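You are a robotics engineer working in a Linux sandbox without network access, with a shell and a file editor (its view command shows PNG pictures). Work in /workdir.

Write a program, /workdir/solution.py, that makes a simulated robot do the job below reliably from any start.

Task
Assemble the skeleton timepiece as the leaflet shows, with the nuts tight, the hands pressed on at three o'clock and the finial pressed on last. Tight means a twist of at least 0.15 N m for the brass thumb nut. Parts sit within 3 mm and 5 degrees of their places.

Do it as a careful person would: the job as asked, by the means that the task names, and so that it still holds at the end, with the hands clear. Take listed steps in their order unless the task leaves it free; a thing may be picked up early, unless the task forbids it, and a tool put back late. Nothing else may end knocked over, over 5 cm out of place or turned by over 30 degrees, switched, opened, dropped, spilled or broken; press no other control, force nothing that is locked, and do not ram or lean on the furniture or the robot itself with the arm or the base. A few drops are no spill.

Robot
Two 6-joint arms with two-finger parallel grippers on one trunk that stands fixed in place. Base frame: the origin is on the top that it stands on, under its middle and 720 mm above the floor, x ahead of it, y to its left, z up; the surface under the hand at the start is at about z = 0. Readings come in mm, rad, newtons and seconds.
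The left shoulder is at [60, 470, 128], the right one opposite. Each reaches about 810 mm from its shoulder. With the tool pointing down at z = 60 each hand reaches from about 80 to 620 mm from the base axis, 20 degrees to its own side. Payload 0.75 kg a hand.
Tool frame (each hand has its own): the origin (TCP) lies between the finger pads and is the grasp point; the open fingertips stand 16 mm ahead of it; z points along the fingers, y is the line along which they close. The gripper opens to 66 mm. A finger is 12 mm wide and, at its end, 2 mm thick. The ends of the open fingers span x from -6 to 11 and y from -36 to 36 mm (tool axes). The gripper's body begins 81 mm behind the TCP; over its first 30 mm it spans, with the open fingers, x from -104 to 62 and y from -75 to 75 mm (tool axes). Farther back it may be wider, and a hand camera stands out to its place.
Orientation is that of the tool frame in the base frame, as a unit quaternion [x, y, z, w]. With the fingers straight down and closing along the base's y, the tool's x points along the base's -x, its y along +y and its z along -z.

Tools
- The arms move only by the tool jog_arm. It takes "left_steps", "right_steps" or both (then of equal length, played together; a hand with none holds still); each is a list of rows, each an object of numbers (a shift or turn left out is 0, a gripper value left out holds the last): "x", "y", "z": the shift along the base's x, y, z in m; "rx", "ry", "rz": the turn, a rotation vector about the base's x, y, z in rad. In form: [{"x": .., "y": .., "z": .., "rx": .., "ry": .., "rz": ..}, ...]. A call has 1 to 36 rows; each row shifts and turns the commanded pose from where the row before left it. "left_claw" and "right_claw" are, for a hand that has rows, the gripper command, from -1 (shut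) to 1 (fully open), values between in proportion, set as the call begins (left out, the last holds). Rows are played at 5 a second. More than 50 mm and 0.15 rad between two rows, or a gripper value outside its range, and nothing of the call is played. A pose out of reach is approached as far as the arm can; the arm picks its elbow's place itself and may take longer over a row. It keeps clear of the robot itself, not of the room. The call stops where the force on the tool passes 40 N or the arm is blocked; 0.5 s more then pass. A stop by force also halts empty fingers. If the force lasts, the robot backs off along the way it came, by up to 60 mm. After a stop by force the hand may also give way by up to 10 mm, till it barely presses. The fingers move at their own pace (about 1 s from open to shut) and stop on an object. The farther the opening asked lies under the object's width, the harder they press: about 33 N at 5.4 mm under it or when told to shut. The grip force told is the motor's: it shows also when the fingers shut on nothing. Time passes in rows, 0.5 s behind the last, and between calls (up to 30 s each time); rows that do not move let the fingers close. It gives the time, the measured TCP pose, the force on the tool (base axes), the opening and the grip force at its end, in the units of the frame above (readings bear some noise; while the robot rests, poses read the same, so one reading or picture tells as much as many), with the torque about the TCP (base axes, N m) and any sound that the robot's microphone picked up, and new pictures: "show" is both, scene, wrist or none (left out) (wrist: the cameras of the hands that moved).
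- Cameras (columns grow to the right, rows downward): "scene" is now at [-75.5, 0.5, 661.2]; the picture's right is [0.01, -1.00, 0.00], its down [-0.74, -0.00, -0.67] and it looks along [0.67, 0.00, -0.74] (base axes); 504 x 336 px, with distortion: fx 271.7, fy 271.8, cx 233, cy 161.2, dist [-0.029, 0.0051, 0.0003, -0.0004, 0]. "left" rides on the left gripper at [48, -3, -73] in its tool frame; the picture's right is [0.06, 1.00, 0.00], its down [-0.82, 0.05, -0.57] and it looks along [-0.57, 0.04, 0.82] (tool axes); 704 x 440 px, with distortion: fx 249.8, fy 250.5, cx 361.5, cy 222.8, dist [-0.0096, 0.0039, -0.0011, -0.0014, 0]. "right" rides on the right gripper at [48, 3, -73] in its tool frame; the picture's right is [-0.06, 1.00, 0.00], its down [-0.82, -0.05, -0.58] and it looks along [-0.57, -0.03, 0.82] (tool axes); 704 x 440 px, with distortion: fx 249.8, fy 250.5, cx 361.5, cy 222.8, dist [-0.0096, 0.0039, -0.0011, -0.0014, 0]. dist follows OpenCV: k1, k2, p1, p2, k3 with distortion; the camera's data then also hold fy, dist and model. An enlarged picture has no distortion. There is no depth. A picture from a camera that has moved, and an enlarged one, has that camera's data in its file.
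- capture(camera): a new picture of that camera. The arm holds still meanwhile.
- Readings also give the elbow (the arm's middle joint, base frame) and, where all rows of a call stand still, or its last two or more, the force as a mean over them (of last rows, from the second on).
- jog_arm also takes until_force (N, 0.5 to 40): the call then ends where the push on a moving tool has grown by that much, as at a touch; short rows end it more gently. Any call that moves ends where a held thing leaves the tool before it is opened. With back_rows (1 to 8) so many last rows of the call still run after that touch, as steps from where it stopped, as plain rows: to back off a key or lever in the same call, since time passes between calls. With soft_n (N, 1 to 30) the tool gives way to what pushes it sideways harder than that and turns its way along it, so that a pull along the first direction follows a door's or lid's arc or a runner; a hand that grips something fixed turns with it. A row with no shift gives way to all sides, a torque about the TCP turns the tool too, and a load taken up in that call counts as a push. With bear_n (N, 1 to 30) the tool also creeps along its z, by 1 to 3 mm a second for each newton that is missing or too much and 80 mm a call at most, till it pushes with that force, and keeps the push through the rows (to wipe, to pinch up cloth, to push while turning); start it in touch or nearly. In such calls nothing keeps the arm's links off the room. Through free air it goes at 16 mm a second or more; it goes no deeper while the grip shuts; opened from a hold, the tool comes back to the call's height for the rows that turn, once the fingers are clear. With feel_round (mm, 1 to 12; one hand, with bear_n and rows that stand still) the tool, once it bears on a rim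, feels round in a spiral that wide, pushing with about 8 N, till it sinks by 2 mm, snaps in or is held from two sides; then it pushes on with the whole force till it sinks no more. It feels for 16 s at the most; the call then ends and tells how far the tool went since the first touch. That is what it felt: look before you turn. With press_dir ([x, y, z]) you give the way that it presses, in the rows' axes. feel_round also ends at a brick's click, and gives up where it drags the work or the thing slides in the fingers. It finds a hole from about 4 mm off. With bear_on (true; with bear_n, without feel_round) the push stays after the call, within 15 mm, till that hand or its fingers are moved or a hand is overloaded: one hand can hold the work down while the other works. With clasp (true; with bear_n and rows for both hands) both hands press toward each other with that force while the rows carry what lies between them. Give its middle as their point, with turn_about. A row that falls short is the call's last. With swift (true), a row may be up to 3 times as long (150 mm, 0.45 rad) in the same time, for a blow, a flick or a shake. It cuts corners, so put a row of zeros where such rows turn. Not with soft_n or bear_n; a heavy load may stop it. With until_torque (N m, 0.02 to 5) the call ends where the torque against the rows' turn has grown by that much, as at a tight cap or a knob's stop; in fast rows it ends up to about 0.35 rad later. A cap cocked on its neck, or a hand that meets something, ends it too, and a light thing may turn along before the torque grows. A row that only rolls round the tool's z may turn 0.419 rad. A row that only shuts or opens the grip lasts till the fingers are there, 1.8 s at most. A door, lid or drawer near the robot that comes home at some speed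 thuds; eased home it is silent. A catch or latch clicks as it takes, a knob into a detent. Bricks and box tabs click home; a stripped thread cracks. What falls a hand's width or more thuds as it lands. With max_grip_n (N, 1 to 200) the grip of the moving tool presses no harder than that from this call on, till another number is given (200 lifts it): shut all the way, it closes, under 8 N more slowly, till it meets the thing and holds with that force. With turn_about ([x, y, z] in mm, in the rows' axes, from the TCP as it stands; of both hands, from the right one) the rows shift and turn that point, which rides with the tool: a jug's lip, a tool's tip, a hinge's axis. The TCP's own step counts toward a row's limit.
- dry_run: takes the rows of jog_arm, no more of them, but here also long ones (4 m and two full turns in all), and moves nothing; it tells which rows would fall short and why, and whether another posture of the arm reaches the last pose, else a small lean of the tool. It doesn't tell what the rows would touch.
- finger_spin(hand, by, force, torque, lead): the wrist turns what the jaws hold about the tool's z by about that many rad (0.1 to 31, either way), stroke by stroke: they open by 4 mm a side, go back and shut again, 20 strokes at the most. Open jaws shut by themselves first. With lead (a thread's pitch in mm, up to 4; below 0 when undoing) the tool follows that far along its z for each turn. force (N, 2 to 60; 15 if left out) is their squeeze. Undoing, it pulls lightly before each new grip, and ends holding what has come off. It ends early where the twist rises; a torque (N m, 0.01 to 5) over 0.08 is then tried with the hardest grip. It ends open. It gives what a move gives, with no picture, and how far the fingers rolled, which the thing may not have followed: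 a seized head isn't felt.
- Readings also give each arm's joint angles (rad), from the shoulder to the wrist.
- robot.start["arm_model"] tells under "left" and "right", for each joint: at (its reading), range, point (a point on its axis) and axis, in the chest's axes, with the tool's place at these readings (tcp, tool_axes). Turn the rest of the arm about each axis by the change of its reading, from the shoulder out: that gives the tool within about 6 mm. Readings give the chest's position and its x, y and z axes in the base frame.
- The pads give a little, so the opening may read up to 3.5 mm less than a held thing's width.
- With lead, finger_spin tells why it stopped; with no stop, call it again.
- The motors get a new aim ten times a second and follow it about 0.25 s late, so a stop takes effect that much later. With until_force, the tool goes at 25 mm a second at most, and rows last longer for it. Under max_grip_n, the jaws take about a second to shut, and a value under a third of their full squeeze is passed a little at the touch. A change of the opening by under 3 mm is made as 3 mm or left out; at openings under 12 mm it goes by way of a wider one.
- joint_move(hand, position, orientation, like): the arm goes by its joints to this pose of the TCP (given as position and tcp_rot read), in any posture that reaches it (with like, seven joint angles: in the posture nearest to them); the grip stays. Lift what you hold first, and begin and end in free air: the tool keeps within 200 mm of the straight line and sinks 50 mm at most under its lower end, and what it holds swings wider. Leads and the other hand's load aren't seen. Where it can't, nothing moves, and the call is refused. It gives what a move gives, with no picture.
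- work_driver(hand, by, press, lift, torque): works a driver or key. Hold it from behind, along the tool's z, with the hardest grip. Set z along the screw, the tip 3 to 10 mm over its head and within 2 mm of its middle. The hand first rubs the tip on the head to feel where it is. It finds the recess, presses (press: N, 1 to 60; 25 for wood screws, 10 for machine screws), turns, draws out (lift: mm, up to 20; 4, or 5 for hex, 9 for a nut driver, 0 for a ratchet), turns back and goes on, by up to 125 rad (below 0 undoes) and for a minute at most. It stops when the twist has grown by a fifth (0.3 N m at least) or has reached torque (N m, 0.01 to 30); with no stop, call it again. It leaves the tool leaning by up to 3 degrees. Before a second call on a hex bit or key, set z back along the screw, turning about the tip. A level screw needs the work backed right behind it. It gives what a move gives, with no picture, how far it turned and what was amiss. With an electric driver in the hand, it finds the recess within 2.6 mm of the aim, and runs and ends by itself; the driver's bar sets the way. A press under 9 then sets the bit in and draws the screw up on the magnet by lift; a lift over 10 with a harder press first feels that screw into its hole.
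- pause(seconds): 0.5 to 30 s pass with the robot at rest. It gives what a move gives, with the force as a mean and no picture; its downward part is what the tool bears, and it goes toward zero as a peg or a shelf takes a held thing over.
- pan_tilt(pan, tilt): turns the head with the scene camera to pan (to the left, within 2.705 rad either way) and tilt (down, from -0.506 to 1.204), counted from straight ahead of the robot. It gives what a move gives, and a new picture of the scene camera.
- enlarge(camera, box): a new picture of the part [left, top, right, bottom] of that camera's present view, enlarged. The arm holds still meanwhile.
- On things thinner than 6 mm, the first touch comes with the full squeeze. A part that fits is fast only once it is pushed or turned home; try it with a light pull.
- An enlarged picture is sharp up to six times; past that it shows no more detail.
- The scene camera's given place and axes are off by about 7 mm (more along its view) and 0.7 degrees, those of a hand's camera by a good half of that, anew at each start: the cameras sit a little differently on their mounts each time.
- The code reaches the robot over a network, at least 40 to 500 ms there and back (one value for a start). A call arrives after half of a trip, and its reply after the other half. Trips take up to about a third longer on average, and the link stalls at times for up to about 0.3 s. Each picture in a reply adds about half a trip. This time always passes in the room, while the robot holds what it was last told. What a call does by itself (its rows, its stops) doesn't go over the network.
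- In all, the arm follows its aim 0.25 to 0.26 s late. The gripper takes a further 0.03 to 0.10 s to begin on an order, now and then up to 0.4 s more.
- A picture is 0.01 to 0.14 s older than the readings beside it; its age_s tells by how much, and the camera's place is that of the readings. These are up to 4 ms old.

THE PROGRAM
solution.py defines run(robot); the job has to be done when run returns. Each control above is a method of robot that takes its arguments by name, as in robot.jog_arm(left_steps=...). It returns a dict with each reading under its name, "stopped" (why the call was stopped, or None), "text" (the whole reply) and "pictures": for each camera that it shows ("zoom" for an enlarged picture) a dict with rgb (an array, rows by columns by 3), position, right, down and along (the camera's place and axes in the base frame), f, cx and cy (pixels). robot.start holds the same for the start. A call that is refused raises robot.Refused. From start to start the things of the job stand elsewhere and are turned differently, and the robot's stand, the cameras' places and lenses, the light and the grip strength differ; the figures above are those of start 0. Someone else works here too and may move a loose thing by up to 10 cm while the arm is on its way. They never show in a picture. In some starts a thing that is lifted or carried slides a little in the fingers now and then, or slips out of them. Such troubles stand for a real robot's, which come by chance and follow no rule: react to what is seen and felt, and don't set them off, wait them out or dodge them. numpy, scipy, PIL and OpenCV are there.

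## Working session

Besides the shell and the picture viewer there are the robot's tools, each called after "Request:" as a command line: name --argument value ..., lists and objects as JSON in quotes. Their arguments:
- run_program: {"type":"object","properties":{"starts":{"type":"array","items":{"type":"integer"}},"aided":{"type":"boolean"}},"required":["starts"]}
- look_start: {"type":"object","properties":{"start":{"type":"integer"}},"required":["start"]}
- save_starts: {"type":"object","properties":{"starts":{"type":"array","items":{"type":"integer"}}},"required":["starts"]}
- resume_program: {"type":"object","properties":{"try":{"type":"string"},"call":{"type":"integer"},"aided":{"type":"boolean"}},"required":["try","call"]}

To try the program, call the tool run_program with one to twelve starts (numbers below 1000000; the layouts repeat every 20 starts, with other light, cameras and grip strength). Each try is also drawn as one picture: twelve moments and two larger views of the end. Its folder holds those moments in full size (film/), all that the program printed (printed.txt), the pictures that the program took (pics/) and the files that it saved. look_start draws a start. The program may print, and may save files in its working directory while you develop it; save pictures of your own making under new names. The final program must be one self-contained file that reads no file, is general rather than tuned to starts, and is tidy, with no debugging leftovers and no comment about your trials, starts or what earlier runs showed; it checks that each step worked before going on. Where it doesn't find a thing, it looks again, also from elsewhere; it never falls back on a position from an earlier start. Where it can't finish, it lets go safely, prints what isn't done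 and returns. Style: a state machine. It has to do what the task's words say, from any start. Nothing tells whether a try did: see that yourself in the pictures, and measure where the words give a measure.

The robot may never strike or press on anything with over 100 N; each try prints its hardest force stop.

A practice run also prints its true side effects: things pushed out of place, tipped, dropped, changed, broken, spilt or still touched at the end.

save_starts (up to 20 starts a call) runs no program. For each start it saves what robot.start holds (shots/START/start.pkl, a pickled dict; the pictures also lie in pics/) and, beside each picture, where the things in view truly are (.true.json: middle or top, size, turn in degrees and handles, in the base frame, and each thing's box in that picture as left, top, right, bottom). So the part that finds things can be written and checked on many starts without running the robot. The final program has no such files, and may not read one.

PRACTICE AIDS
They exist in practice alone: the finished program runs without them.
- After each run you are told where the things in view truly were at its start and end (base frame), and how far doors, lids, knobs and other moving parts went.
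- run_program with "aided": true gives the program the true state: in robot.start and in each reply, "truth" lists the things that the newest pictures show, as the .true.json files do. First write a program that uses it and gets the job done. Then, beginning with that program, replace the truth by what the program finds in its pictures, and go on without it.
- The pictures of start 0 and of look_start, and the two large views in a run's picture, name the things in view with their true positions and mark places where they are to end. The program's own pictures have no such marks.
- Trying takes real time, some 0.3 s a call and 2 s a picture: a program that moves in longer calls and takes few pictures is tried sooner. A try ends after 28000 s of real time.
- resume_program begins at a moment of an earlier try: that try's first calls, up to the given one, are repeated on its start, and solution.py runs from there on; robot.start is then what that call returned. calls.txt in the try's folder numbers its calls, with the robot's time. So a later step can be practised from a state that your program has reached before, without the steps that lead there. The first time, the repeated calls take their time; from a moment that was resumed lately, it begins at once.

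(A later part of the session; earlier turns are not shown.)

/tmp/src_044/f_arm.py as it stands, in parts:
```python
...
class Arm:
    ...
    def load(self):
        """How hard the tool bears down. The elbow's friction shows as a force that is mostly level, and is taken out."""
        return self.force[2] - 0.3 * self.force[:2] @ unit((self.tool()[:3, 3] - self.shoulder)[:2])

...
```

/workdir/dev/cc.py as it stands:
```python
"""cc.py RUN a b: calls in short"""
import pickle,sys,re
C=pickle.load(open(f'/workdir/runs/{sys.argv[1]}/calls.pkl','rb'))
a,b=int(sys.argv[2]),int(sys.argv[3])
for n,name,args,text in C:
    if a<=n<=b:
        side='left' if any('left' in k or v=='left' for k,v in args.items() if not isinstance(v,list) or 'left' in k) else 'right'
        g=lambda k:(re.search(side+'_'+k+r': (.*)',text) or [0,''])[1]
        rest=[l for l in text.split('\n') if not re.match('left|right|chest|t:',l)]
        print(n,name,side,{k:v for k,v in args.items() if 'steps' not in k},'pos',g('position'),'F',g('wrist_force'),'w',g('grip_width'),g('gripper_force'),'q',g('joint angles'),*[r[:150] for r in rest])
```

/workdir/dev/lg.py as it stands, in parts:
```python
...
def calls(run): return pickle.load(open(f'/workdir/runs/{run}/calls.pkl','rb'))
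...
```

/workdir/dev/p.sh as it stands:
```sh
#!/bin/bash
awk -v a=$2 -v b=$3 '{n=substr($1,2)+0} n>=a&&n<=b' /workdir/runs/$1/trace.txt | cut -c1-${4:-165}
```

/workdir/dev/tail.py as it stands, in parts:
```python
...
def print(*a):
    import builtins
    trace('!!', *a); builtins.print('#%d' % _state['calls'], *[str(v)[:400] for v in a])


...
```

```bash
cd /workdir && sh dev/p.sh 044_start38 424 462 170; cd dev; python cc.py 044_start38 428 433; cat ../src/f_arm.py | sed -n 60,352p
```

```text
#425 plate 0.56 62 [0.5 0.1 0.7] [0.3 -0.6 0.2]
#425 check 0.88 [0.1 -0. 0.1] [0.4 -0.3 0. ] [([346.0, 118.0, 59.0], -14.0, 0)]
#426 == brass pillar left relay cost 3.68 pitch -10 h 17.00 from [175.5 379.9 32.5] 0 to [190. -40. 10.] 0
#429 find 0.82 [173.8 382.1 11.2] [-1.7 2.2 1.2] 0.15
#431 find 0.82 [174. 382. 11.3] [0.2 -0.1 0.1] 0.12
#432 !! step 9, pick: the arm fell short of its way
#440 == brass pillar left relay cost 3.87 pitch -10 h 17.00 from [175.3 380.4 32.5] 0 to [190. -40. 10.] 0
#443 find 0.88 [173.6 379. 11. ] [-1.8 -1.3 1. ] 0.06
#445 find 0.88 [173.6 379.1 11.6] [0. 0. 0.6] 0.12
#446 !! step 9, pick: the arm fell short of its way
#454 == brass pillar left relay cost 4.01 pitch -10 h 17.00 from [175.4 380.3 32.5] 0 to [190. -40. 10.] 0
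#457 find 0.81 [174.9 380.6 10.6] [-0.5 0.3 0.6] 0.11
#459 find 0.84 [174.8 380.9 10.8] [-0.1 0.4 0.2] 0.08
#462 shut 13.00 14 [1. 0.6 -0.3] [-0.9 -1.5 5.1]
428 jog_arm right {} pos [270.9, -402.7, 265.4] F [0.7, 0.5, 0.4] w 24.2 0.1 q [0.305, -0.442, 0.0, 1.878, 0.005, 1.712, -0.007]
430 jog_arm right {} pos [270.8, -402.7, 265.4] F [0.0, 0.2, 0.8] w 24.2 0.0 q [0.305, -0.442, 0.0, 1.878, 0.005, 1.712, -0.007]
432 jog_arm right {} pos [270.8, -402.7, 265.5] F [0.7, -0.3, 0.1] w 24.2 0.1 q [0.305, -0.442, 0.0, 1.878, 0.005, 1.714, -0.007]
433 jog_arm left {'left_claw': -0.18181818181818177} pos [177.9, 379.9, 65.6] F [-0.1, -0.9, 3.5] w 27.0 0.1 q [0.375, -0.571, 0.0, 2.672, 0.234, 1.073, 1.216]
        self.told_mount = inv(self.forward(self.q)) @ self.told_camera(start["pictures"][side])
        self.mount = self.told_mount
        self.wide = Picture(start["pictures"][side], self.camera())
        self.mat = np.array([85.0, 120.0, 150.0])

    # Kinematics

    def forward(self, q):
        waist = rot(EZ * self.sign * q[0])
        upper, fore = waist @ rot(EY * (q[1] + self.knee)), waist @ rot(EY * (q[1] + q[2]))
        hand = fore @ rot(EZ * self.sign * q[3]) @ rot(EY * q[4]) @ rot(EZ * self.sign * q[5])
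        return pose(self.shoulder + np.c_[upper[:, 2], fore[:, 2], hand[:, 2]] @ self.links, hand)

    def inverse(self, T):
        """Joint angles for a pose or an array of poses; out of reach, the arm is stretched."""
        R, (a, b, c) = T[..., :3, :3], self.links
        x, y, z = np.moveaxis(T[..., :3, 3] - c * R[..., 2] - self.shoulder, -1, 0)
        waist = np.arctan2(y, x)
        bend = np.arccos(np.clip((x * x + y * y + z * z - a * a - b * b) / (2 * a * b), -1, 1))
        upper = np.arctan2(np.hypot(x, y), z) - np.arctan2(b * np.sin(bend), a + b * np.cos(bend))
        M = Rotation.from_euler("ZY", np.stack([waist, upper + bend], -1)).inv().as_matrix() @ R
        return np.stack([self.sign * waist, upper - self.knee, bend + self.knee,
                         self.sign * np.arctan2(M[..., 1, 2], M[..., 0, 2]), np.arccos(np.clip(M[..., 2, 2], -1, 1)),
                         self.sign * np.arctan2(M[..., 2, 1], -M[..., 2, 0])], -1)

    def joints(self, T):
        return self.inverse(T @ pose(-self.errors[9:])) - self.errors[:6]

    def leeway(self, T):
        """How far the joints are from their limits at a pose (negative: out of reach)."""
        q = self.joints(T)
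        return np.minimum(q - self.range[:, 0], self.range[:, 1] - q).min(-1)

    def crowding(self, T):
        """By how many mm the hand comes too near the robot's trunk or the arm's own foot, at a pose or an array of poses."""
        X = placed(T, HULL)
        trunk, foot = np.hypot(X[..., 0], X[..., 1]) - HULL_ROOM, np.linalg.norm(X - self.shoulder * [1, 1, 0], axis=-1)
        return np.maximum(np.maximum(95 - trunk, 160 - foot).max(-1), 0)

    def reachable(self, T):
        """The pose itself or, if that is out of reach, the nearest one with the hand leaning about its fingertips."""
        if self.leeway(T) > 0:
            return T
        tip = apply(T, TIP)
        across = unit(cross(EZ, tip - self.shoulder))
        poses = np.array([moved(T, np.r_[across * lean, 0, 0, 0], tip) for lean in sorted(np.arange(-0.7, 0.7, 0.02), key=abs)])
        able = self.leeway(poses) > 0
        if not able.any():
            raise Mishap("the way is out of reach")
        return poses[able.argmax()]

    def tool(self, q=None):
        return self.forward((self.q if q is None else q) + self.errors[:6]) @ pose(self.errors[9:])

    def camera(self, errors=None):
        errors = self.errors if errors is None else errors
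        return self.forward(self.q + errors[:6]) @ moved(self.mount, errors[6:], TIP)

    def bearing(self, point):
        return heading(point - self.shoulder)

    # Moving

    def ask(self, control, **arguments):
        try:
            reply = getattr(self.robot, control)(**arguments)
        except self.robot.Refused as refusal:
            raise Mishap(f"{control} was refused: {refusal}") from refusal
        self.snapped |= "snap" in (reply.get("heard") or "")
        return reply

    def note(self, reply):
        side = self.side
        self.q = self.inverse(pose(reply[side + "_position"], Rotation.from_quat(reply[side + "_tcp_rot"]).as_matrix()))
        self.opening = reply[side + "_grip_width"]
        self.force, self.torque = np.array(reply[side + "_wrist_force"]), np.array(reply[side + "_torque"])
        self.stopped, self.text = reply["stopped"], reply["text"]

    def command(self, aims, opening=None, **options):
        """Sends the motors' aim through these joint angles."""
        rows, before = [], self.forward(self.aim)
        for aim in aims:
            after = self.forward(aim)
            step = np.r_[(after[:3, 3] - before[:3, 3]) / 1000, rotvec(after[:3, :3] @ before[:3, :3].T)]
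            n = int(max(np.linalg.norm(step[:3]) / 0.049, np.linalg.norm(step[3:]) / 0.149) / (3 if options.get("swift") else 1)) + 1
            rows += [dict(zip(("x", "y", "z", "rx", "ry", "rz"), map(float, step / n)))] * n
            before = after
        if opening is not None:
            options[self.side + "_claw"] = float(np.clip(2 * opening / OPEN - 1, -1, 1))
        self.aim = aims[-1]
        for first in range(0, len(rows), 36):
            self.note(self.ask("jog_arm", **{self.side + "_steps": rows[first:first + 36]}, **options))
            if self.stopped or "out of reach" in self.text:
                self.lose_aim()
                raise Mishap(self.stopped or "the arm fell short of its way")

    def lose_aim(self):
        """After the robot has moved its aim by itself, takes it to be where the arm is."""
        self.aim, self.due, self.sure, self.way = self.q.copy(), self.q.copy(), False, np.zeros(6)

    def fix_aim(self):
        """In free air, sets the motors' aim to a known pose."""
        T = self.forward(self.aim)
        self.note(self.ask("joint_move", hand=self.side, position=T[:3, 3].tolist(), like=np.insert(self.aim, 2, 0).tolist(),
                           orientation=Rotation.from_matrix(T[:3, :3]).as_quat().tolist()))
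        self.due, self.sure, self.way = self.q.copy(), True, np.zeros(6)

    def play(self, q):
        """How far each joint trails its aim; the shoulder's friction grows with its load."""
        wrist = self.forward(q) @ pose(-self.links[2] * EZ)
        return self.friction * [1, 0.42 + np.hypot(*(wrist[:3, 3] - self.shoulder)[:2]) / 900, 1, 1, 1, 1]

    def follow(self, path, opening=None, touching=False, **options):
        """Moves the joints through a path. A joint that turns back is first led across its friction.

        A joint that stays still is relieved of its strain, so that it doesn't creep.
        The path begins where the joints are or, when `touching` something, where they would be without it.
        """
        aims, aim, q = [], self.aim, self.due if touching else self.q
        moving = np.abs(path - q).max(0) > 1e-9
        for goal in path:
            step = goal - q
            step[(np.abs(step) < 0.0007) & (step * self.way <= 0)] = 0
            way = moving * np.where(step == 0, self.way, np.sign(step))
            aim, q, self.way = aim + step + (way - self.way) * self.play(goal), q + step, way
            aims.append(aim)
        self.due = q
        self.command(aims, opening, **options)

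    def line(self, start, end, pace=45):
        """Joint angles along a straight move, `pace` mm or less to a row."""
        shift, twist = end[:3, 3] - start[:3, 3], rotvec(end[:3, :3] @ start[:3, :3].T)
        n = int(max(np.linalg.norm(shift) / pace, np.linalg.norm(twist) / 0.13)) + 1
        poses = [pose(start[:3, 3] + s * shift, rot(s * twist) @ start[:3, :3]) for s in np.arange(1, n + 1) / n]
        return [self.joints(self.reachable(T)) for T in poses]

    def arc(self, start, end):
        """Joint angles along an even move of all joints."""
        coarse = np.array([self.forward(q) for q in np.linspace(start, end, 9)])
        length = np.linalg.norm(np.diff(coarse[:, :3, 3], axis=0), axis=1).max() * 8
        twist = max(np.linalg.norm(rotvec(B[:3, :3] @ A[:3, :3].T)) for A, B in zip(coarse, coarse[1:])) * 8
        return list(np.linspace(start, end, int(max(length / 46, twist / 0.14)) + 2)[1:])

    def travel(self, T, opening=None):
        """Swings the arm to a pose, never lower on the way than a straight line would be."""
        if np.abs(self.aim - self.q).max() > 0.06:
            trace('!! aim lost', self.aim - self.q)  #dev
            self.lose_aim()
        if not self.sure:
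            self.fix_aim()
        path = self.arc(self.q, self.joints(self.reachable(T)))
        poses = np.array([self.tool(q) for q in path])
        poses[:, 2, 3] = np.maximum(poses[:, 2, 3], np.linspace(self.tool()[2, 3], T[2, 3], len(path) + 1)[1:])
        self.follow([high if leeway > 0 else q for q, high, leeway in zip(path, self.joints(poses), self.leeway(poses))], opening)

    def glide(self, T, pace=45, opening=None):
        self.follow(self.line(self.tool(), T, pace), opening)

    def steer(self, T, points, slack=1.0, gain=1.0):
        """A short move that brings some points of the tool to where pose T has them, in height within the slack.

        The big joints move in jerks, so they are left still where the others can make up for them.
        """
        def error(q):
            tool = self.tool(q)
            miss = (apply(tool, points) - apply(T, points)) / [0.2, 0.2, slack]
            return np.r_[miss.ravel(), rotvec(tool @ inv(T)) / [0.005, 0.005, 0.012]]

        T = self.reachable(T)
        goal = self.joints(T)
        J = np.stack([error(goal + 1e-4 * e) / 1e-4 for e in np.eye(6)], 1)
        risk, plans = ((J * JERKS) ** 2).sum(0), []
        for still in product((False, True), repeat=6):
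            still, miss = np.array(still), self.q - goal
            miss[~still] = np.linalg.lstsq(J[:, ~still], -J[:, still] @ miss[still], rcond=None)[0]
            plans.append(((error(goal + miss) ** 2).sum() + risk[~still].sum(), goal + miss))
        self.inch(self.q, self.q + gain * (min(plans, key=lambda plan: plan[0])[1] - self.q))

    def sink(self, depth, point, touching=False):
        """Lowers a point of the tool by the shoulder alone, which keeps it closely in line."""
        start, shoulder = self.due if touching else self.q, np.eye(6)[1]
        rate = (apply(self.tool(start), point) - apply(self.tool(start + 1e-4 * shoulder), point))[2] / 1e-4
        self.inch(start, start + shoulder * depth / rate, touching)

    def inch(self, start, end, touching=False):
        rows = int(np.linalg.norm((self.tool(start) - self.tool(end))[:3, 3]) / 5) + 2
        self.follow(list(np.linspace(start, end, rows)[1:]) + [end], touching=touching)

    def stir(self, size=1.0, harder=0.005):
        """Circles the fingertips in a widening spiral, pressing down a little harder."""
        s = np.linspace(0, 1, 19)[1:]
        radius, phase = size * (0.35 + 0.65 * s), 6 * np.pi * s
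        shifts = np.c_[0 * s, harder * s, 0 * s, 0.022 * radius * np.sin(phase), 0.014 * radius * np.cos(phase), 0 * s]
        rest = shifts[-1] * np.eye(6)[1]
        self.due = self.due + rest
        self.command(list(self.aim + shifts) + [self.aim + rest])

    def wiggle(self, radius, sway=0.0):
        """Works the whole hand twice round a small level circle, swaying it to and fro about the upright."""
        phases, T = np.linspace(0, 4 * np.pi, 17), self.tool(self.due)
        twists = [[0, 0, sway * np.sin(1.5 * a), radius * np.cos(a), radius * np.sin(a), 0] for a in phases] + [[0] * 6] * 2
        self.follow([self.joints(moved(T, np.array(twist, float), apply(T, PAD))) for twist in twists], touching=True)

    def push(self, force, point):
        """Strains the joints so that a point of the tool presses straight down harder by so many newtons.

        It eases off at the end, so that nothing gives way between two calls, when no sound is told.
        """
        rates = np.array([apply(self.tool(self.q + 1e-4 * e) - self.tool(), point)[2] for e in np.eye(6)]) / 1e-4
        strain = -rates / 1000 / STIFFNESS
        self.due = self.due + force * strain
        self.command([self.aim + (force + extra) * strain for extra in (0, 3, 3, 3, 3, 3, 0)])

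    def load(self):
        """How hard the tool bears down. The elbow's friction shows as a force that is mostly level, and is taken out."""
        return self.force[2] - 0.3 * self.force[:2] @ unit((self.tool()[:3, 3] - self.shoulder)[:2])

    def relax(self):
        """Takes the strain out of the joints, so that the hand stays put when it lets go."""
        self.follow([self.q, self.q], touching=True)

    def set_fingers(self, opening, **options):
        self.command([self.aim], opening, **options)

    def gauge_friction(self):
        """Rocks all joints to and fro, and takes their friction from how far they trail."""
        here, lags = self.aim, []
        for way in (1, -1, 1, -1):
            self.command([here - way * 0.035] * 2 + [here - way * 0.02, here - way * 0.01, here, here])
            lags.append(way * (here - self.q))
        found = np.clip(np.mean(lags, axis=0) * self.friction / self.play(here), 0.001, 0.025)
        self.friction = self.friction + [0.75, 0.3, 0.35, 0.5, 0.3, 0.6] * (found - self.friction)
        self.way = -np.ones(6)
        trace('friction', self.friction * 1000)  #dev

    # Seeing

    @staticmethod
    def told_camera(data):
        return pose(data["position"], square_up(np.c_[data["right"], data["down"], data["along"]]))

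    def picture(self, X=None, masked=True):
        """A new picture: the whole view, or an enlargement that takes in the points X."""
        if X is None:
            data = self.ask("capture", camera=self.side)["pictures"][self.side]
        else:
            data = self.ask("enlarge", camera=self.side, box=self.box(X))["pictures"]["zoom"]
        self.q = self.inverse(self.told_camera(data) @ inv(self.told_mount))
        picture = Picture(data, self.camera())
        if masked:
            self.mask_fingers(picture)
        if X is None:
            mat = mat_colour(picture)
            self.mat = self.mat if mat is None else mat
        return picture

    def box(self, X):
        self.wide.camera, size = self.camera(), self.wide.size
        uv = np.clip(self.wide.project(X), 0, size)
        span = np.ceil(size * np.clip((np.ptp(uv, axis=0) / size).max(), 1 / 6, 1)).astype(int)
        corner = np.clip((uv.min(0) + uv.max(0) - span) / 2, 0, size - span).astype(int)
        return [int(v) for v in np.r_[corner, corner + span]]

    def mask_fingers(self, picture):
        for side in (-1, 1):
            for backs in (-0.6, 50), (50, 72):
                sections = np.vstack([finger_section(back, self.opening - 0.8, side) for back in backs])
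                sections += [[0.7, 0, 0], [0.7, 1.2 * side, 0], [-0.7, 0, 0], [-0.7, 1.2 * side, 0]] * 2
                picture.block(apply(self.tool(), sections))

    def find_mount(self):
        """Finds where the camera truly sits, from the fingertips' outline at two openings."""
        views = []
        for opening in (24, OPEN):
            self.set_fingers(opening)
            span = TIP + [[x, y, 0] for x in (-28, 22) for y in (-self.opening / 2 - 22, self.opening / 2 + 22)]
            views.append((self.picture(apply(self.tool(), span), masked=False), self.opening))
        tool, prior = self.tool(), stiffness(0.001, 8)
        toward = unit(apply(tool, TIP) - self.camera()[:3, 3])
        guesses = [pose(toward * depth) @ tool for depth in np.arange(-12, 12.1, 1.5)]
        fits = [seek_edges(picture, finger_edges(opening), guesses, TIP, prior, 12) for picture, opening in views]
        if min(fit.support for fit in fits) < 0.5:
            raise Mishap("the fingertips were not made out")
        weights = [fit.information[3:, 3:] for fit in fits]
        tip = np.linalg.solve(sum(weights), sum(w @ fit.pivot for w, fit in zip(weights, fits)))
        self.mount = pose(TIP - apply(inv(tool), tip)) @ self.mount

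    def viewpoint(self, point, distance, bearing, lean, slant):
        """The tool's pose from which the camera sees a point at a slant to the fingers."""
        R = tool_axes(bearing, lean)
        return pose(point - R @ (self.mount[:3, 3] + distance * rot(-slant * EY) @ EZ), R)
```

```bash
cd /workdir && cat src/d_parts.py src/g_plate.py; sed -n 1,60p src/f_arm.py
```

```text
# ------------------------------------------------------------------- parts
# A part's frame has its origin in the middle of its foot and z up its bore.

class Kind:
    """A kind of part: its shape, and the bands (radius, from z, to z) where fingers may hold it.

    It is `keyed` if it matters which way it points. `plainness` tells how readily its edges
    are met in pictures, `vividness` how well its colours usually stand out. `balance` is the
    height of its centre of mass, if that is not about half way up.
    """

    def __init__(self, name, solids, bands=(), keyed=False, reversible=False, plainness=1.0, vividness=0.55, balance=None):
        self.name, self.solids, self.bands = name, solids, bands
        self.keyed, self.reversible, self.plainness, self.vividness = keyed, reversible, plainness, vividness
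        self.corners = np.vstack([solid.corners() for solid in solids])
        self.core = np.vstack([solid.corners() for solid in solids if type(solid) is Round] or [self.corners])
        self.height = self.corners[:, 2].max()
        self.centre = EZ * (self.height + self.corners[:, 2].min()) / 2
        self.balance = self.centre if balance is None else EZ * balance
        self.radius = np.linalg.norm(self.corners - self.centre, axis=1).max()
        self.sprawling = any(np.hypot(*self.corners.T[:2]).max() > 1.5 * band[0] for band in bands)
        self.lumps = [solid.corners() for solid in solids] if self.radius > 100 else [self.corners]
        self.painted = [(solid, solid.corners()) for solid in solids if solid.colour is not None]

    def distance(self, X):
        return np.minimum.reduce([solid.distance(X) for solid in self.solids])

    def ways_to_lay(self):
        """Tilts at which the part may be let go on a level, each with the tilt at which it comes to rest, and its fall."""
        degrees = np.arange(181)
        height = -(np.c_[np.sin(rad(degrees)), 0 * degrees, np.cos(rad(degrees))] @ (self.core - self.balance).T).min(1)
        near = np.clip(degrees[:, None] + np.arange(-3, 4), 0, 180)
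        rest = near[degrees, height[near].argmin(1)]
        for _ in range(6):
            rest = rest[rest]
        return [(rad(i), rad(rest[i]), height[i] - height[rest[i]]) for i in degrees
                if rest[i] == i or i % 15 == 0 and i - 8 > rest[i] == rest[min(i + 10, 180)]]


class Thing:
    """A part, or the plate, with its best known pose."""

    def __init__(self, kind, T):
        self.kind, self.T, self.mounted = kind, T, False

    @property
    def middle(self):
        return apply(self.T, self.kind.centre)


def arbor(z):
    """The steel tube of a wheel, split where its disc sits."""
    return [Round(STEEL, 0, z, 5.75, bore=2.5, edges="bwi"), Round(STEEL, z, 44, 5.75, bore=2.5, edges="twi")]


def wheel(name, colour, top, tips, roots, inner, plainness=1.0):
    disc = [Round(None, top - 2, top, tips, bore=inner, edges="tb"),
            Round(None, top - 2, top, roots, bore=inner, edges="t"),
            Round(colour, top - 2, top, (tips + roots) / 2 - 0.3, bore=inner, edges="i"),
            Round(STEEL, top - 9, top - 3, 7.5, edges="")]
    return Kind(name, arbor(top - 2) + disc, [(5.75, top, 44), (5.75, 0, top - 9)], plainness=plainness, balance=11 + top / 2)


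def pointer(name, half_width, shoulder, length):
    blade = [(5.5, -half_width), (shoulder, -half_width), (length, 0), (shoulder, half_width), (5.5, half_width)]
    return Kind(name, [Slab(DARK, 0, 1.5, blade, 1), Round(DARK, 0, 10, 6.2, bore=2.5)], [(6.2, 0, 10)], keyed=True, plainness=0.9)


def anchor_arms():
    pieces = [(5, -2.2), (16.4, 10.9), (15.4, 14.9), (3.3, -0.1)], [(16.4, 10.9), (19.6, 18.4), (15.4, 19.4), (15.4, 14.9)]
    pieces += tuple([(-x, y) for x, y in piece[::-1]] for piece in pieces)
    return [Slab(DARK, 27.9, 31.7, piece) for piece in pieces]


def disc_mark(z, r, at=(0, 0)):
    return Round(DARK, z - 0.1, z + 0.01, r, edges="t", at=at)


BARREL = Kind("mainspring barrel", [Round(BRASS, 0, 12, 25, bore=2.5, edges="bwi"), Round(BRASS, 12, 14, 28.8, edges=""),
                                    Round(None, 12, 14, 29.8, edges="tb"), Round(None, 12, 14.01, 27.8, edges="t"),
                                    arbor(14)[1]], [(5.75, 14, 44), (25, 0, 12)], plainness=1.1, vividness=0.75, balance=9)
CENTRE = wheel("center wheel", BRASS, 19, 26.8, 24.8, 22)
THIRD = wheel("third wheel", BRASS, 23, 22.8, 20.8, 18)
FOURTH = wheel("fourth wheel", BRASS, 27, 19.8, 17.8, 15)
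ESCAPE = wheel("escape wheel", STEEL, 31, 14.2, 12.2, 10, 0.87)
ANCHOR = Kind("pallet anchor", arbor(28) + [Round(STEEL, 43.9, 44, 5.75, bore=2.5, edges="")] + anchor_arms(),
              [(5.75, 32, 44), (5.75, 0, 28)], keyed=True, vividness=0.36)
STEM = Kind("bell stem", [Round(DARK, 0, 50, 8, bore=3.5)], [(8, 0, 50)], reversible=True, vividness=0.38)
PILLAR = Kind("brass pillar", [Round(BRASS, 0, 4, 9, bore=3.5), Round(BRASS, 4, 41, 7, edges="w"),
                               Round(BRASS, 41, 45, 9, bore=3.5)], [(7, 5, 40)], reversible=True, plainness=0.9)
BELL = Kind("steel bell", [Round(None, 0, 8, 26, edges="bw"), Round(STEEL, 8, 14, 24, 22, edges=""),
                           Round(STEEL, 14, 19.9, 22, 10, edges=""), disc_mark(20, 3.7)], [(26, 0, 8)],
            plainness=1.15, vividness=0.8)
BRIDGE = Kind("bridge bar", [Slab(BRASS, 0, 8, rectangle(10, 124), 3)]
              + [Hole(DARK, 0, 8, r, at=(0, y)) for r, y in ((3.4, 112), (3.1, 32), (3.4, -112))], [(10, 0, 8)], keyed=True)
NUT = Kind("brass thumb nut", [Round(BRASS, 0, 4, 7, bore=3.35, edges="bwi"), Round(None, 3.9, 4, 7, edges="t"),
                               Round(BRASS, 4, 13, 11, bore=3.35, edges=""), Round(BRASS, 12.9, 13, 11, bore=3.35, edges="i"),
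                               Round(None, 4, 13, 11.5, bore=3.35, edges="tbw"),
                               Round(None, 4, 13, 11, bore=3.35, edges="t")], [(11.5, 4, 13)], plainness=1.2, vividness=0.6)
DIAL = Kind("clock face", [Round(None, 0, 4, 6, edges=""), Round(BRASS, 4, 13, 28),
                           Round(STEEL, 13, 13.4, 27.05, edges="t"), disc_mark(13.4, 2.96)], [(28, 4, 13)], keyed=True, vividness=0.7)
HOUR = pointer("hour hand", 2.5, 11.9, 16.9)
MINUTE = pointer("minute hand", 1.5, 18.2, 26.2)
FINIAL = Kind("finial", [Round(BRASS, 0, 8.5, 6.55, bore=2.5, edges="bwi"), Round(BRASS, 8.5, 11, 6.55, 6.02, edges="tw"),
                         Round(BRASS, 11, 12.4, 6.02, 3.5, edges="w"), Round(BRASS, 12.4, 13, 3.5, 1, edges="")], [(6.5, 0, 9)],
              plainness=0.88)
POINTED = (ANCHOR, HOUR, MINUTE)

# The plate's frame has its origin in the middle of the brass sheet, on top. Its pins stand in a row along y.
ROW = -22
BELL_STUD = (38, -50)
STUDS = [(ROW, 118), (ROW, -106), BELL_STUD]
TALL_PIN = (ROW, 38)
STUD_TOP, PIN_TOP, TALL_PIN_TOP = 62.7, 40, 90
MAT, TABLE, PLATE_LEVEL = 10, 0, 36


def pin(at, top):
    return [Round(STEEL, 0, top - 2, 2, edges="bw", at=at), Round(STEEL, top - 2, top, 2, 0.9, edges="tw", at=at)]


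def stud(at):
    return [Round(STEEL, 0, 52, 3, edges="bw", at=at), Round(STEEL, 52, STUD_TOP - 0.6, 3, edges="w", at=at),
            Round(STEEL, STUD_TOP - 0.6, STUD_TOP, 3, 2.4, edges="t", at=at)]


PLATE_BODY = [Slab(BRASS, -22, -5, rectangle(72.2, 134.4), 8), Slab(BRASS, -1.4, 0, rectangle(65.05, 127.55), 4)]
PLATE_POSTS = sum([pin((ROW, y), PIN_TOP) for y in (75, 4, -26, -53, -80)] + [stud(at) for at in STUDS],
                  pin(TALL_PIN, TALL_PIN_TOP))
PLATE = Kind("plate", PLATE_BODY + PLATE_POSTS, keyed=True)
KINDS = [BARREL, CENTRE, THIRD, FOURTH, ESCAPE, ANCHOR, STEM, PILLAR, BELL, NUT, DIAL, HOUR, MINUTE, FINIAL]


class Step:
    """One step of the leaflet: which part goes on which post, how high it sits, and which way it points.

    `mouth` is how high in the part its bore begins, `bite` how deep the post has to go in to be surely in the bore.
    """

    def __init__(self, kind, post, top, height, yaw=0, fixing="SEAT", mouth=0, bore=(0, 0), bite=3.5):
        self.kind, self.fixing, self.bite = kind, fixing, bite
        self.tip = np.array([*post, top], float)
        self.mouth = np.array([*bore, mouth], float)
        self.seat = pose([*post, height], rot(EZ * rad(yaw))) @ pose([-bore[0], -bore[1], 0])
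        self.travel = top - height - mouth


BRIDGE_MIDDLE = Step(BRIDGE, TALL_PIN, TALL_PIN_TOP, 45, bore=(0, 32), bite=5.5)
BRIDGE_END = Step(BRIDGE, STUDS[1], STUD_TOP, 45, bore=(0, -112))
LEAFLET = [
    Step(BARREL, (ROW, 75), PIN_TOP, 0),
    Step(CENTRE, TALL_PIN, TALL_PIN_TOP, 0),
    Step(THIRD, (ROW, 4), PIN_TOP, 0),
    Step(FOURTH, (ROW, -26), PIN_TOP, 0),
    Step(ESCAPE, (ROW, -53), PIN_TOP, 0),
    Step(ANCHOR, (ROW, -80), PIN_TOP, 0),
    Step(STEM, BELL_STUD, STUD_TOP, 0),
    *[Step(PILLAR, post, STUD_TOP, 0) for post in STUDS[:2]],
    Step(BELL, BELL_STUD, STUD_TOP, 33, mouth=17),
    BRIDGE_MIDDLE,
    *[Step(NUT, post, STUD_TOP, 53, fixing="SCREW", bite=1.9) for post in STUDS],
    Step(DIAL, TALL_PIN, TALL_PIN_TOP, 49, mouth=4),
    Step(HOUR, TALL_PIN, TALL_PIN_TOP, 63, yaw=-90, fixing="PRESS"),
    Step(MINUTE, TALL_PIN, TALL_PIN_TOP, 73, fixing="PRESS"),
    Step(FINIAL, TALL_PIN, TALL_PIN_TOP, 83, fixing="PRESS", bite=1.9),
]


# ------------------------------------------------- the plate and calibration

PLATE_MARKS = PLATE_BODY[1:] + PLATE_POSTS  #dev
def seek_plate(picture, mat, shape, near, reach):
    """Looks for the plate in a wide picture, within reach of a pose; gives its fit or None."""
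    plan, T = Plan(picture, mat, near[:3, 3], reach + 190, 0.35), near
    for reach, step in (reach, 0.12), (20, 0.03):
        area, T = max((plan.match(PLATE, T @ turn(EZ * k * step), reach) for k in range(-4, 5)), key=lambda m: m[0])
    if area < 9000:
        return None
    scale = picture.scale(T[:3, 3])
    reaches = np.round(np.array([12, 12, 9, 6, 4, 3]) * scale) + 1
    fit = fit_edges([picture], PLATE_BODY[:1], T, np.zeros(3), stiffness(0.05, 15), reaches)
    guesses = [fit.T @ pose(shift) for shift in np.vstack([np.zeros(3), 5 * np.eye(3), -5 * np.eye(3)])]
    fit = max((fit_edges([picture], shape, T, np.zeros(3), stiffness(0.05, 10), (6, 5, 4, 3, 3, 2)) for T in guesses),
              key=lambda fit: fit.support)
    return fit if fit.support > 0.6 else None


class Tracker:
    """Follows the plate, with what is mounted on it, through one arm's pictures taken near one post."""

    def __init__(self, arm, shape, T, tip):
        self.arm, self.shape, self.T, self.tip = arm, shape, T, tip
        self.doubt, self.tool = np.linalg.inv(stiffness(0.02, 4)), None

    def update(self, picture, screens):
        tool = self.arm.tool()
        gone = 0 if self.tool is None else np.linalg.norm((tool - self.tool)[:3, 3]) + 60 * np.linalg.norm(rotvec(tool @ inv(self.tool)))
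        doubt = self.doubt + np.linalg.inv(stiffness(0.004, 0.5 + 0.025 * gone))
        reach = min(3 * np.sqrt(doubt.diagonal()[3:].max()), 12)
        away = unit(apply(self.T, self.tip) - picture.eye)
        guesses = [pose(away * depth) @ self.T for depth in (np.arange(-9, 10, 3) if reach > 6 else [0])]
        fit = seek_edges(picture, self.shape, guesses, self.tip, np.linalg.inv(doubt), reach, screens, len(guesses), self.T)
        trace('plate', fit.support, fit.count, apply(fit.T, self.tip) - apply(self.T, self.tip), np.degrees(rotvec(fit.T))) if fit.support < 0.6 or np.abs(apply(fit.T, self.tip) - apply(self.T, self.tip)).max() > 0.8 else 0; mark((PLATE, fit.T))  #dev
        if fit.support > 0.42:
            self.T, self.tool, self.doubt = fit.T, tool, np.linalg.inv(np.linalg.inv(doubt) + fit.information / 3)
        return fit.support > 0.42


class Calibration:
    """Learns the arms' errors and the plate's place from views of the plate (a Kalman filter)."""

    def __init__(self, arms):
        self.arms = arms
        self.x = np.zeros(3 + 12 * len(arms))
        self.P = np.diag(np.r_[500, 500, 1, np.tile([0.03, 0.02, 0.02, 0.05, 0.03, 0.05] + [0.007] * 3 + [1.2] * 3, len(arms))] ** 2)

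    @staticmethod
    def plate_at(x):
        return pose([x[0], x[1], PLATE_LEVEL], rot(EZ * x[2]))

    def forget_plate(self):
        self.P[:3], self.P[:, :3] = 0, 0
        self.P[:3, :3] = np.diag([500.0, 500, 1]) ** 2

    def share(self, arm):
        first = 3 + 12 * self.arms.index(arm)
        return slice(first, first + 12)

    def learn(self, arm, fit):
        """Takes in a fit of the plate in the arm's latest picture; gives the plate's pose."""
        seen, pivot, own = inv(arm.camera()) @ fit.T, apply(inv(fit.T), fit.pivot), self.share(arm)

        def misfit(x):
            T, plate = arm.camera(x[own]) @ seen, self.plate_at(x)
            return np.r_[rotvec(T[:3, :3] @ plate[:3, :3].T), apply(T, pivot) - apply(plate, pivot)]

        x = self.x
        for _ in range(4):
            r = misfit(x)
            H = np.stack([(misfit(x + 1e-5 * e) - r) / 1e-5 for e in np.eye(len(x))], 1)
            jitter = H[:, own][:, :6] * [0.002, 0.002, 0.002, 0.004, 0.003, 0.008]
            noise = 2 * np.linalg.inv(fit.information + stiffness(1, 300)) + jitter @ jitter.T
            gain = self.P @ H.T @ np.linalg.inv(H @ self.P @ H.T + noise)
            x = self.x - gain @ (r + H @ (self.x - x))
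        self.x, self.P = x, self.P - gain @ H @ self.P
        for each in self.arms:
            each.errors = x[self.share(each)]
        return self.plate_at(x)


# -------------------------------------------------------------------- arms

class Mishap(Exception):
    """A step went wrong in a way that can be tried again."""


JOINTS = [0, 1, 3, 4, 5, 6]
JERKS = np.array([1.5, 3, 5, 1, 1, 1.5]) / 1000
STIFFNESS = np.array([43, 265, 227, 10.4, 37, 10.4])
OPEN = 66
TIP = np.array([2.5, 0, 16])
PAD = TIP - 4 * EZ
HULL = np.array([TIP] + [(x, y, -81) for x in (-104, 62) for y in (-75, 0, 75)] + [(0, 0, -140), (0, 0, -200)])
HULL_ROOM = np.array([20] + [0] * 6 + [40, 40])


def tool_axes(bearing, lean):
    """The fingers point down, leaning out along a bearing; the camera is on the side behind that bearing."""
    return rot(EZ * bearing) @ rot(EY * (np.pi - lean))


def finger_section(back, opening, side):
    """The four corners of a finger, so far back from its tip (tool frame)."""
    near, far = 7.4 + 0.2 * back + 0.9 * max(back - 52, 0), -2.4 - 0.35 * back
    inner, outer = opening / 2 + 0.1 * back, opening / 2 + 1.6 + 0.46 * back
    return np.array([[x, side * y, TIP[2] - back] for x in (near, far) for y in (inner, outer)])


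def finger_edges(opening):
    lines = []
    for side in (-1, 1):
        tip, back = finger_section(0, opening, side), finger_section(30, opening, side)
        for A, B, n in (tip[1], back[1], 16), (tip[2], back[2], 14), (tip[0], tip[2], 10):
            lines.append((A + 0.06 * (B - A), A + 0.94 * (B - A), n))
    return [Lines(lines)]


class Arm:
    """One arm: its kinematics, its joints' friction, its gripper and its camera.

    Joint angles are those that the motors read; poses are true ones, as far as `errors`
    (six joint offsets, a small turn of the camera and a small shift of the hand) is known.
    """

    def __init__(self, robot, side):
        self.robot, self.side = robot, side
        start, model = robot.start, robot.start["arm_model"][side]
        points = np.array(model["point"])[JOINTS]
        upper = points[2] - points[1]
        self.shoulder = points[1] + start["chest position"]
        self.links = np.linalg.norm([upper, points[4] - points[2], model["tcp"] - points[4]], axis=1)
        self.sign = np.sign(model["axis"][0][2])
        self.knee = np.arctan2(cross(model["axis"][1], EZ) @ upper, upper[2]) - model["at"][1]
        self.range = np.array(model["range"])[JOINTS]
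        self.range[2, 0], self.range[3], self.range[4, 0] = self.knee + 0.25, (-1.9, 1.9), 0.2
        self.errors, self.snapped = np.zeros(12), False
        self.note(start)
        self.lose_aim()
        self.friction = np.array([6, 12.3, 9, 2, 2.5, 4.5]) / 1000
        self.told_mount = inv(self.forward(self.q)) @ self.told_camera(start["pictures"][side])
```

```bash
cd /workdir && cat src/i_grasp.py; sed -n 120,160p src/k_handle.py; cd dev; sed -i "s/side='left' if any.*/side='left' if 'left_steps' in args or 'left_claw' in args or args.get('hand')=='left' or 'left joints allow' in text else 'right'/" cc.py; python - <<'E'
import pickle
C=pickle.load(open('/workdir/runs/044_start38/calls.pkl','rb'))
for c in C:
    if c[0] in (432,446): print([l for l in c[3].split('\n') if not l.startswith(('right','chest'))])
E
```

```text
# ------------------------------------------------------------ grasp planning

SPINS = np.array([turn(EZ * a) for a in rad(np.arange(0, 360, 11.25))])
# Round parts lie in the fingers like octagons: they stay as they are only at every fourth spin.
UNSTEADINESS = np.tile([12, 7, 0, 7], 8)
NEVER = 1000.0


class Hold:
    """A way of holding a part: the tool's pose in the part's frame, closing along y."""

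    def __init__(self, kind, band, pitch, height, aside=0):
        radius, low, high = band
        self.kind, self.pitch, self.width = kind, pitch, 2 * radius
        self.opening, self.least = min(OPEN, self.width + 13), 0.92 * self.width - 3.5
        self.T = pose(EZ * height, tool_axes(0, pitch)) @ pose(-PAD - aside * EX)
        x, _, z = apply(inv(self.T), np.outer(np.arange(low + 0.25, high, 0.5), EZ)).T
        back = TIP[2] - z
        self.contact = 0.5 * ((back > 1) & (back < 24) & (x > -1 - 0.35 * back) & (x < 6 + 0.2 * back)).sum()
        self.cost = 12 * np.exp(-self.contact / 4) + 1.5 * abs(aside)

    @cached_property
    def spin_costs(self):
        """What it costs, for each of the SPINS, that the fingers come near the rest of the part or may turn it."""
        kind = self.kind
        if kind is BRIDGE:
            return np.where(SPINS[:, 1, 0] < -0.999, 0, NEVER)
        others = [solid for solid in kind.solids if isinstance(solid, Slab) or solid.r0 > self.width / 2 + 0.6]
        fingers = np.vstack([hand_points(self.width)[0], hand_points(self.opening)[0]])
        X = placed((SPINS if kind.keyed else SPINS[:1]) @ self.T, fingers)
        gap = np.minimum.reduce([solid.distance(X).min(-1) for solid in others] + [np.full(len(X), 9)])
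        return np.where(gap < 1, NEVER, np.maximum(3.5 - gap, 0) ** 2) + UNSTEADINESS * kind.keyed


@lru_cache(None)
def holds(kind, upright):
    """The ways of holding a kind of part. One that is tiny or tipped over may also be held near the fingers' edge."""
    found = []
    for band in kind.bands[:1] if upright else kind.bands:
        radius, low, high = band
        heights = np.linspace(low + 1, high - 1, int(np.clip((high - low) / 2.2, 4, 7 if upright else 5)))
        asides = (0, -2.2, 2.2) if kind.height < 15 and radius < 7 or not upright else (0,)
        found += [Hold(kind, band, *way) for way in product(rad(np.arange(-170, 181, 10)), heights, asides)]
    return [hold for hold in found if hold.contact >= 3 and hold.spin_costs.min() < NEVER]


def pose_costs(arm, scene, poses, opening, lift, without):
    """How awkward and how cramped each pose of the tool is, coming down to it from `lift` mm above."""
    costs = np.full(len(poses), NEVER)
    lean = np.arccos(-np.clip(poses[:, 2, 2], -1, 1))
    leeway = np.minimum(arm.leeway(poses), arm.leeway(raised(poses, lift)))
    able = np.flatnonzero((lean < rad(62)) & (leeway > 0.08))
    if len(able):
        X, room = hand_points(opening)
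        hand = placed(poses[able], X)
        tips = np.concatenate([hand[:, :36] + EZ * z for z in (10, 22, 36)], axis=1)
        gaps = np.minimum((scene.distances(hand, without) - room).min(2), scene.distances(tips, without).min(2))
        sure, possible = 0.25 * np.maximum(6 - gaps, 0) ** 2 + 8 * np.maximum(1 - gaps, 0)
        q = arm.joints(poses[able])
        stretch = np.maximum(arm.range[2, 0] + 0.35 - q[:, 2], 0)
        costs[able] = (sure + np.minimum(possible, 28) + 4 * lean[able] ** 2 + 30 * np.maximum(0.35 - leeway[able], 0) ** 2
                       + 80 * stretch ** 2 + 0.15 * np.abs(q[:, 5]) + 0.02 * arm.crowding(poses[able]) ** 2)
    return costs


class Move:
    """A planned move of one part: the tool's pose in the part's frame, and where the part is to go."""

    def __init__(self, cost, arm, part, hold=None, flip=None, grip=None, goal=None):
        self.cost, self.arm, self.part, self.hold, self.flip, self.grip, self.goal = cost, arm, part, hold, flip, grip, goal
        self.final = False


class Planner:
    """Finds the best way for one arm to take up a part and to put it down elsewhere."""

    def __init__(self, arm, scene, part, T):
        self.arm, self.scene, self.part = arm, scene, part
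        self.picks, kind = [], part.kind
        flips = [np.eye(4)] + [pose(2 * kind.centre, rot(EX * np.pi))] * kind.reversible
        for hold in holds(kind, bool(T[2, 2] > 0.94 or kind.reversible and T[2, 2] < -0.94)):
            for flip in flips:
                poses = T @ flip @ SPINS @ hold.T
                if poses[:, 2, 2].min() < -0.45:
                    costs = hold.cost + hold.spin_costs + 25 * poses[:, 2, 1] ** 2 * (abs(T[2, 2]) < 0.5)
                    for tried in scene.tried_grips:
                        costs += 13 * np.exp(-((poses - tried)[:, :3] ** 2).sum(1) @ [1.5, 1.5, 1.5, 1 / 600])
                    able = costs < NEVER
                    costs[able] += pose_costs(arm, scene, poses[able], hold.opening, 60, part)
                    if costs.min() < NEVER:
                        self.picks.append((hold, flip, costs))
        self.picks.sort(key=lambda pick: pick[2].min())

    def best(self, goals, lift, keyed, spin_costs=0, limit=NEVER, pitch_cost=0):
        """The best move to one of these poses of the part, if it costs less than a limit; if keyed, goal k goes with spin k."""
        best = Move(NEVER, self.arm, self.part)
        for hold, flip, picks in self.picks:
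            if picks.min() >= min(best.cost, limit):
                break
            picks = picks + spin_costs + pitch_cost * hold.pitch ** 2
            puts = pose_costs(self.arm, self.scene, goals @ hold.T, min(OPEN, hold.width + 8), lift, self.part)
            i, j = ((picks + puts).argmin(),) * 2 if keyed else (picks.argmin(), puts.argmin())
            if picks[i] + puts[j] < best.cost:
                best = Move(picks[i] + puts[j], self.arm, self.part, hold, flip, SPINS[i] @ hold.T, goals[j] @ inv(SPINS[i]))
        return best

    def to_seat(self, step):
        """Leaning fingers see and press badly. A clock hand is held with its pointer toward the camera."""
        facing = -SPINS[:, 0, 0]
        unseen = np.where(facing > 0.6, 16 * (1 - facing), NEVER) * (step.kind in (HOUR, MINUTE))
        move = self.best(self.scene.plate.T @ step.seat @ SPINS, step.travel + step.mouth[2] + 20, step.kind.keyed, unseen,
                         pitch_cost=36 if step.fixing == "PRESS" else 10)
        move.final = True
        return move


def lying(kind, place, tilt):
    """The poses, one for each of the SPINS, in which a part rests on a place at a tilt about its y."""
    R = rot(EY * tilt)
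    return pose(place) @ SPINS @ pose(EZ * -((kind.core - kind.centre) @ R[2]).min() - R @ kind.centre, R)


def cheapest(moves):
    return min(moves, key=lambda move: move.cost)


def plan_move(arms, scene, part, step, relays):
    """The best move for a part: to its seat, or to a free place from where that is easier.

    There it is stood upright if possible, else turned part of the way. Each relay so far makes another less welcome.
    """
    kind, planners = part.kind, [Planner(arm, scene, part, part.T) for arm in arms]
    best = cheapest(planner.to_seat(step) for planner in planners)
    if best.cost < 14 or kind is BRIDGE:
        return best
    places, total = scene.free_places(part), best.cost - 8 - 3 * relays
    goals = [lying(kind, place, 0)[0] @ turn(rotvec(scene.plate.T @ step.seat)) @ SPINS for place in places]
    moves = [cheapest(planner.best(poses, 30, keyed, 0, total) for planner in planners) for poses in goals for keyed in {False, kind.keyed}]
    for move in sorted(moves, key=lambda move: move.cost):
        if move.cost < total - 2:
            onward = min(Planner(arm, scene, part, move.goal).to_seat(step).cost for arm in arms)
            if move.cost + onward < total:
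                best, total = move, move.cost + onward
    now = np.arccos(abs(part.T[2, 2]) if kind.reversible else np.clip(part.T[2, 2], -1, 1))
    for (tilt, rest, fall), way in product(kind.ways_to_lay(), (1, -1)):
        extra = 22 + 10 * rest + 1.2 * fall + (15 + 20 * relays) * (rest > now - 0.4)
        if 0 < tilt < now + 0.4 and places and extra < total - 8:
            goals, up = np.concatenate([lying(kind, place, way * tilt)[::2] for place in places]), rot(EY * way * tilt)[2]
            sticking_out = (kind.core @ up).min() - (kind.corners @ SPINS[:, :3, :3] @ up).min(1)
            move = cheapest(planner.best(goals, 30, False, 8 * np.maximum(sticking_out - 1, 0), total - extra) for planner in planners)
            if move.cost + extra < total:
                best, total = move, move.cost + extra
    return best


            fits.append((fit.support - 0.04 * spread, fit))
            if fit.support > 0.72 * self.kind.plainness:
                break
        fit = max(fits, key=lambda item: item[0])[1]
        change = inv(tool) @ fit.T @ inv(T) @ tool  #dev
        trace('held', fit.support, 'pad', apply(change, PAD) - PAD, 'turn', np.degrees(rotvec(change)), 'opening', self.arm.opening) if fit.support < 0.7 or np.abs(apply(change, PAD) - PAD).max() > 0.5 or np.abs(rotvec(change)).max() > 0.02 else 0; mark((self.kind, fit.T))  #dev
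        if fit.support < 0.44 * self.kind.plainness or self.arm.opening < self.hold.least:
            raise Mishap("the part is not seen in the fingers")
        self.part.T = turn_dial(picture, self.kind, fit.T)
        self.grip = inv(self.part.T) @ tool

    def awkwardness(self, goal):
        """How much harder it is to put the part at a goal as it is held now than as it was meant to be held."""
        poses = goal @ np.array([self.grip, self.planned_grip])
        now, planned = pose_costs(self.arm, self.scene, poses, self.hold.width, 15, self.part)
        return now - planned

    def check_grip(self):
        now, planned = self.grip, self.planned_grip
        turned = np.linalg.norm(rotvec(now @ inv(planned))) if self.kind.keyed else angle(now[2, :3], planned[2, :3])
        slid = turned > rad(8) or np.linalg.norm(apply(now, PAD) - apply(planned, PAD)) > 5
        trace('slid', np.degrees(angle(now[2, :3], planned[2, :3])), apply(now, PAD) - apply(planned, PAD), self.awkwardness(self.goal)) if slid else 0  #dev
        if slid and self.awkwardness(self.goal) > 20:
            raise Mishap("the part has slid too far in the fingers")

    # Putting on a post

    def over(self, step, gap):
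        """The tool's pose that holds the part's mouth so far above the post's tip."""
        return pose(self.bias) @ self.goal @ pose(EZ * (step.travel + gap)) @ self.grip

    def see_plate(self, picture):
        before = self.plate.T
        if not self.plate.update(picture, [(self.kind.solids, self.part.T)]):
            raise Mishap("the plate is not where it was")
        self.goal = self.plate.T @ inv(before) @ self.goal

    def sight(self, step, span=50):
        """Sees plate and part in one picture, and notes where the part's mouth is from the post's tip."""
        arm = self.arm
        self.part.T = arm.tool() @ inv(self.grip)
['t: 478.9', 'left_position: [178.0, 379.9, 65.7]', 'left_tcp_rot: [-0.458, 0.883, -0.059, -0.084]', 'left_wrist_force: [0.2, -1.9, 3.0]', 'left_torque: [0.05, 0.07, 0.0]', 'left_grip_width: 27.0', 'left_gripper_force: 0.1', 'left_joint angles: [0.375, -0.571, 0.0, 2.67, 0.234, 1.073, 1.216]', 'left_elbow: [-44.0, 511.0, 412.8]', "left hand out of reach, approached as far as the arm can: row 4 (row 4: the arm would meet the robot's body; short by 4.0 mm and 0.0 rad)", "left joints allow a turn about the tool's z of: [0.175, 0.0]"]
['t: 497.2', 'left_position: [165.8, 373.5, 71.9]', 'left_tcp_rot: [0.927, 0.368, 0.065, -0.026]', 'left_wrist_force: [0.3, -0.6, 3.0]', 'left_torque: [0.08, 0.1, -0.03]', 'left_grip_width: 27.0', 'left_gripper_force: 0.1', 'left_joint angles: [0.935, -0.607, 0.0, 2.658, -0.155, 1.112, -1.381]', 'left_elbow: [-13.0, 567.8, 408.0]', "left hand out of reach, approached as far as the arm can: row 2 (row 2: the arm would meet the robot's body; short by 4.0 mm and 0.0 rad)", "left joints allow a turn about the tool's z of: [0.0, 0.0]"]
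```

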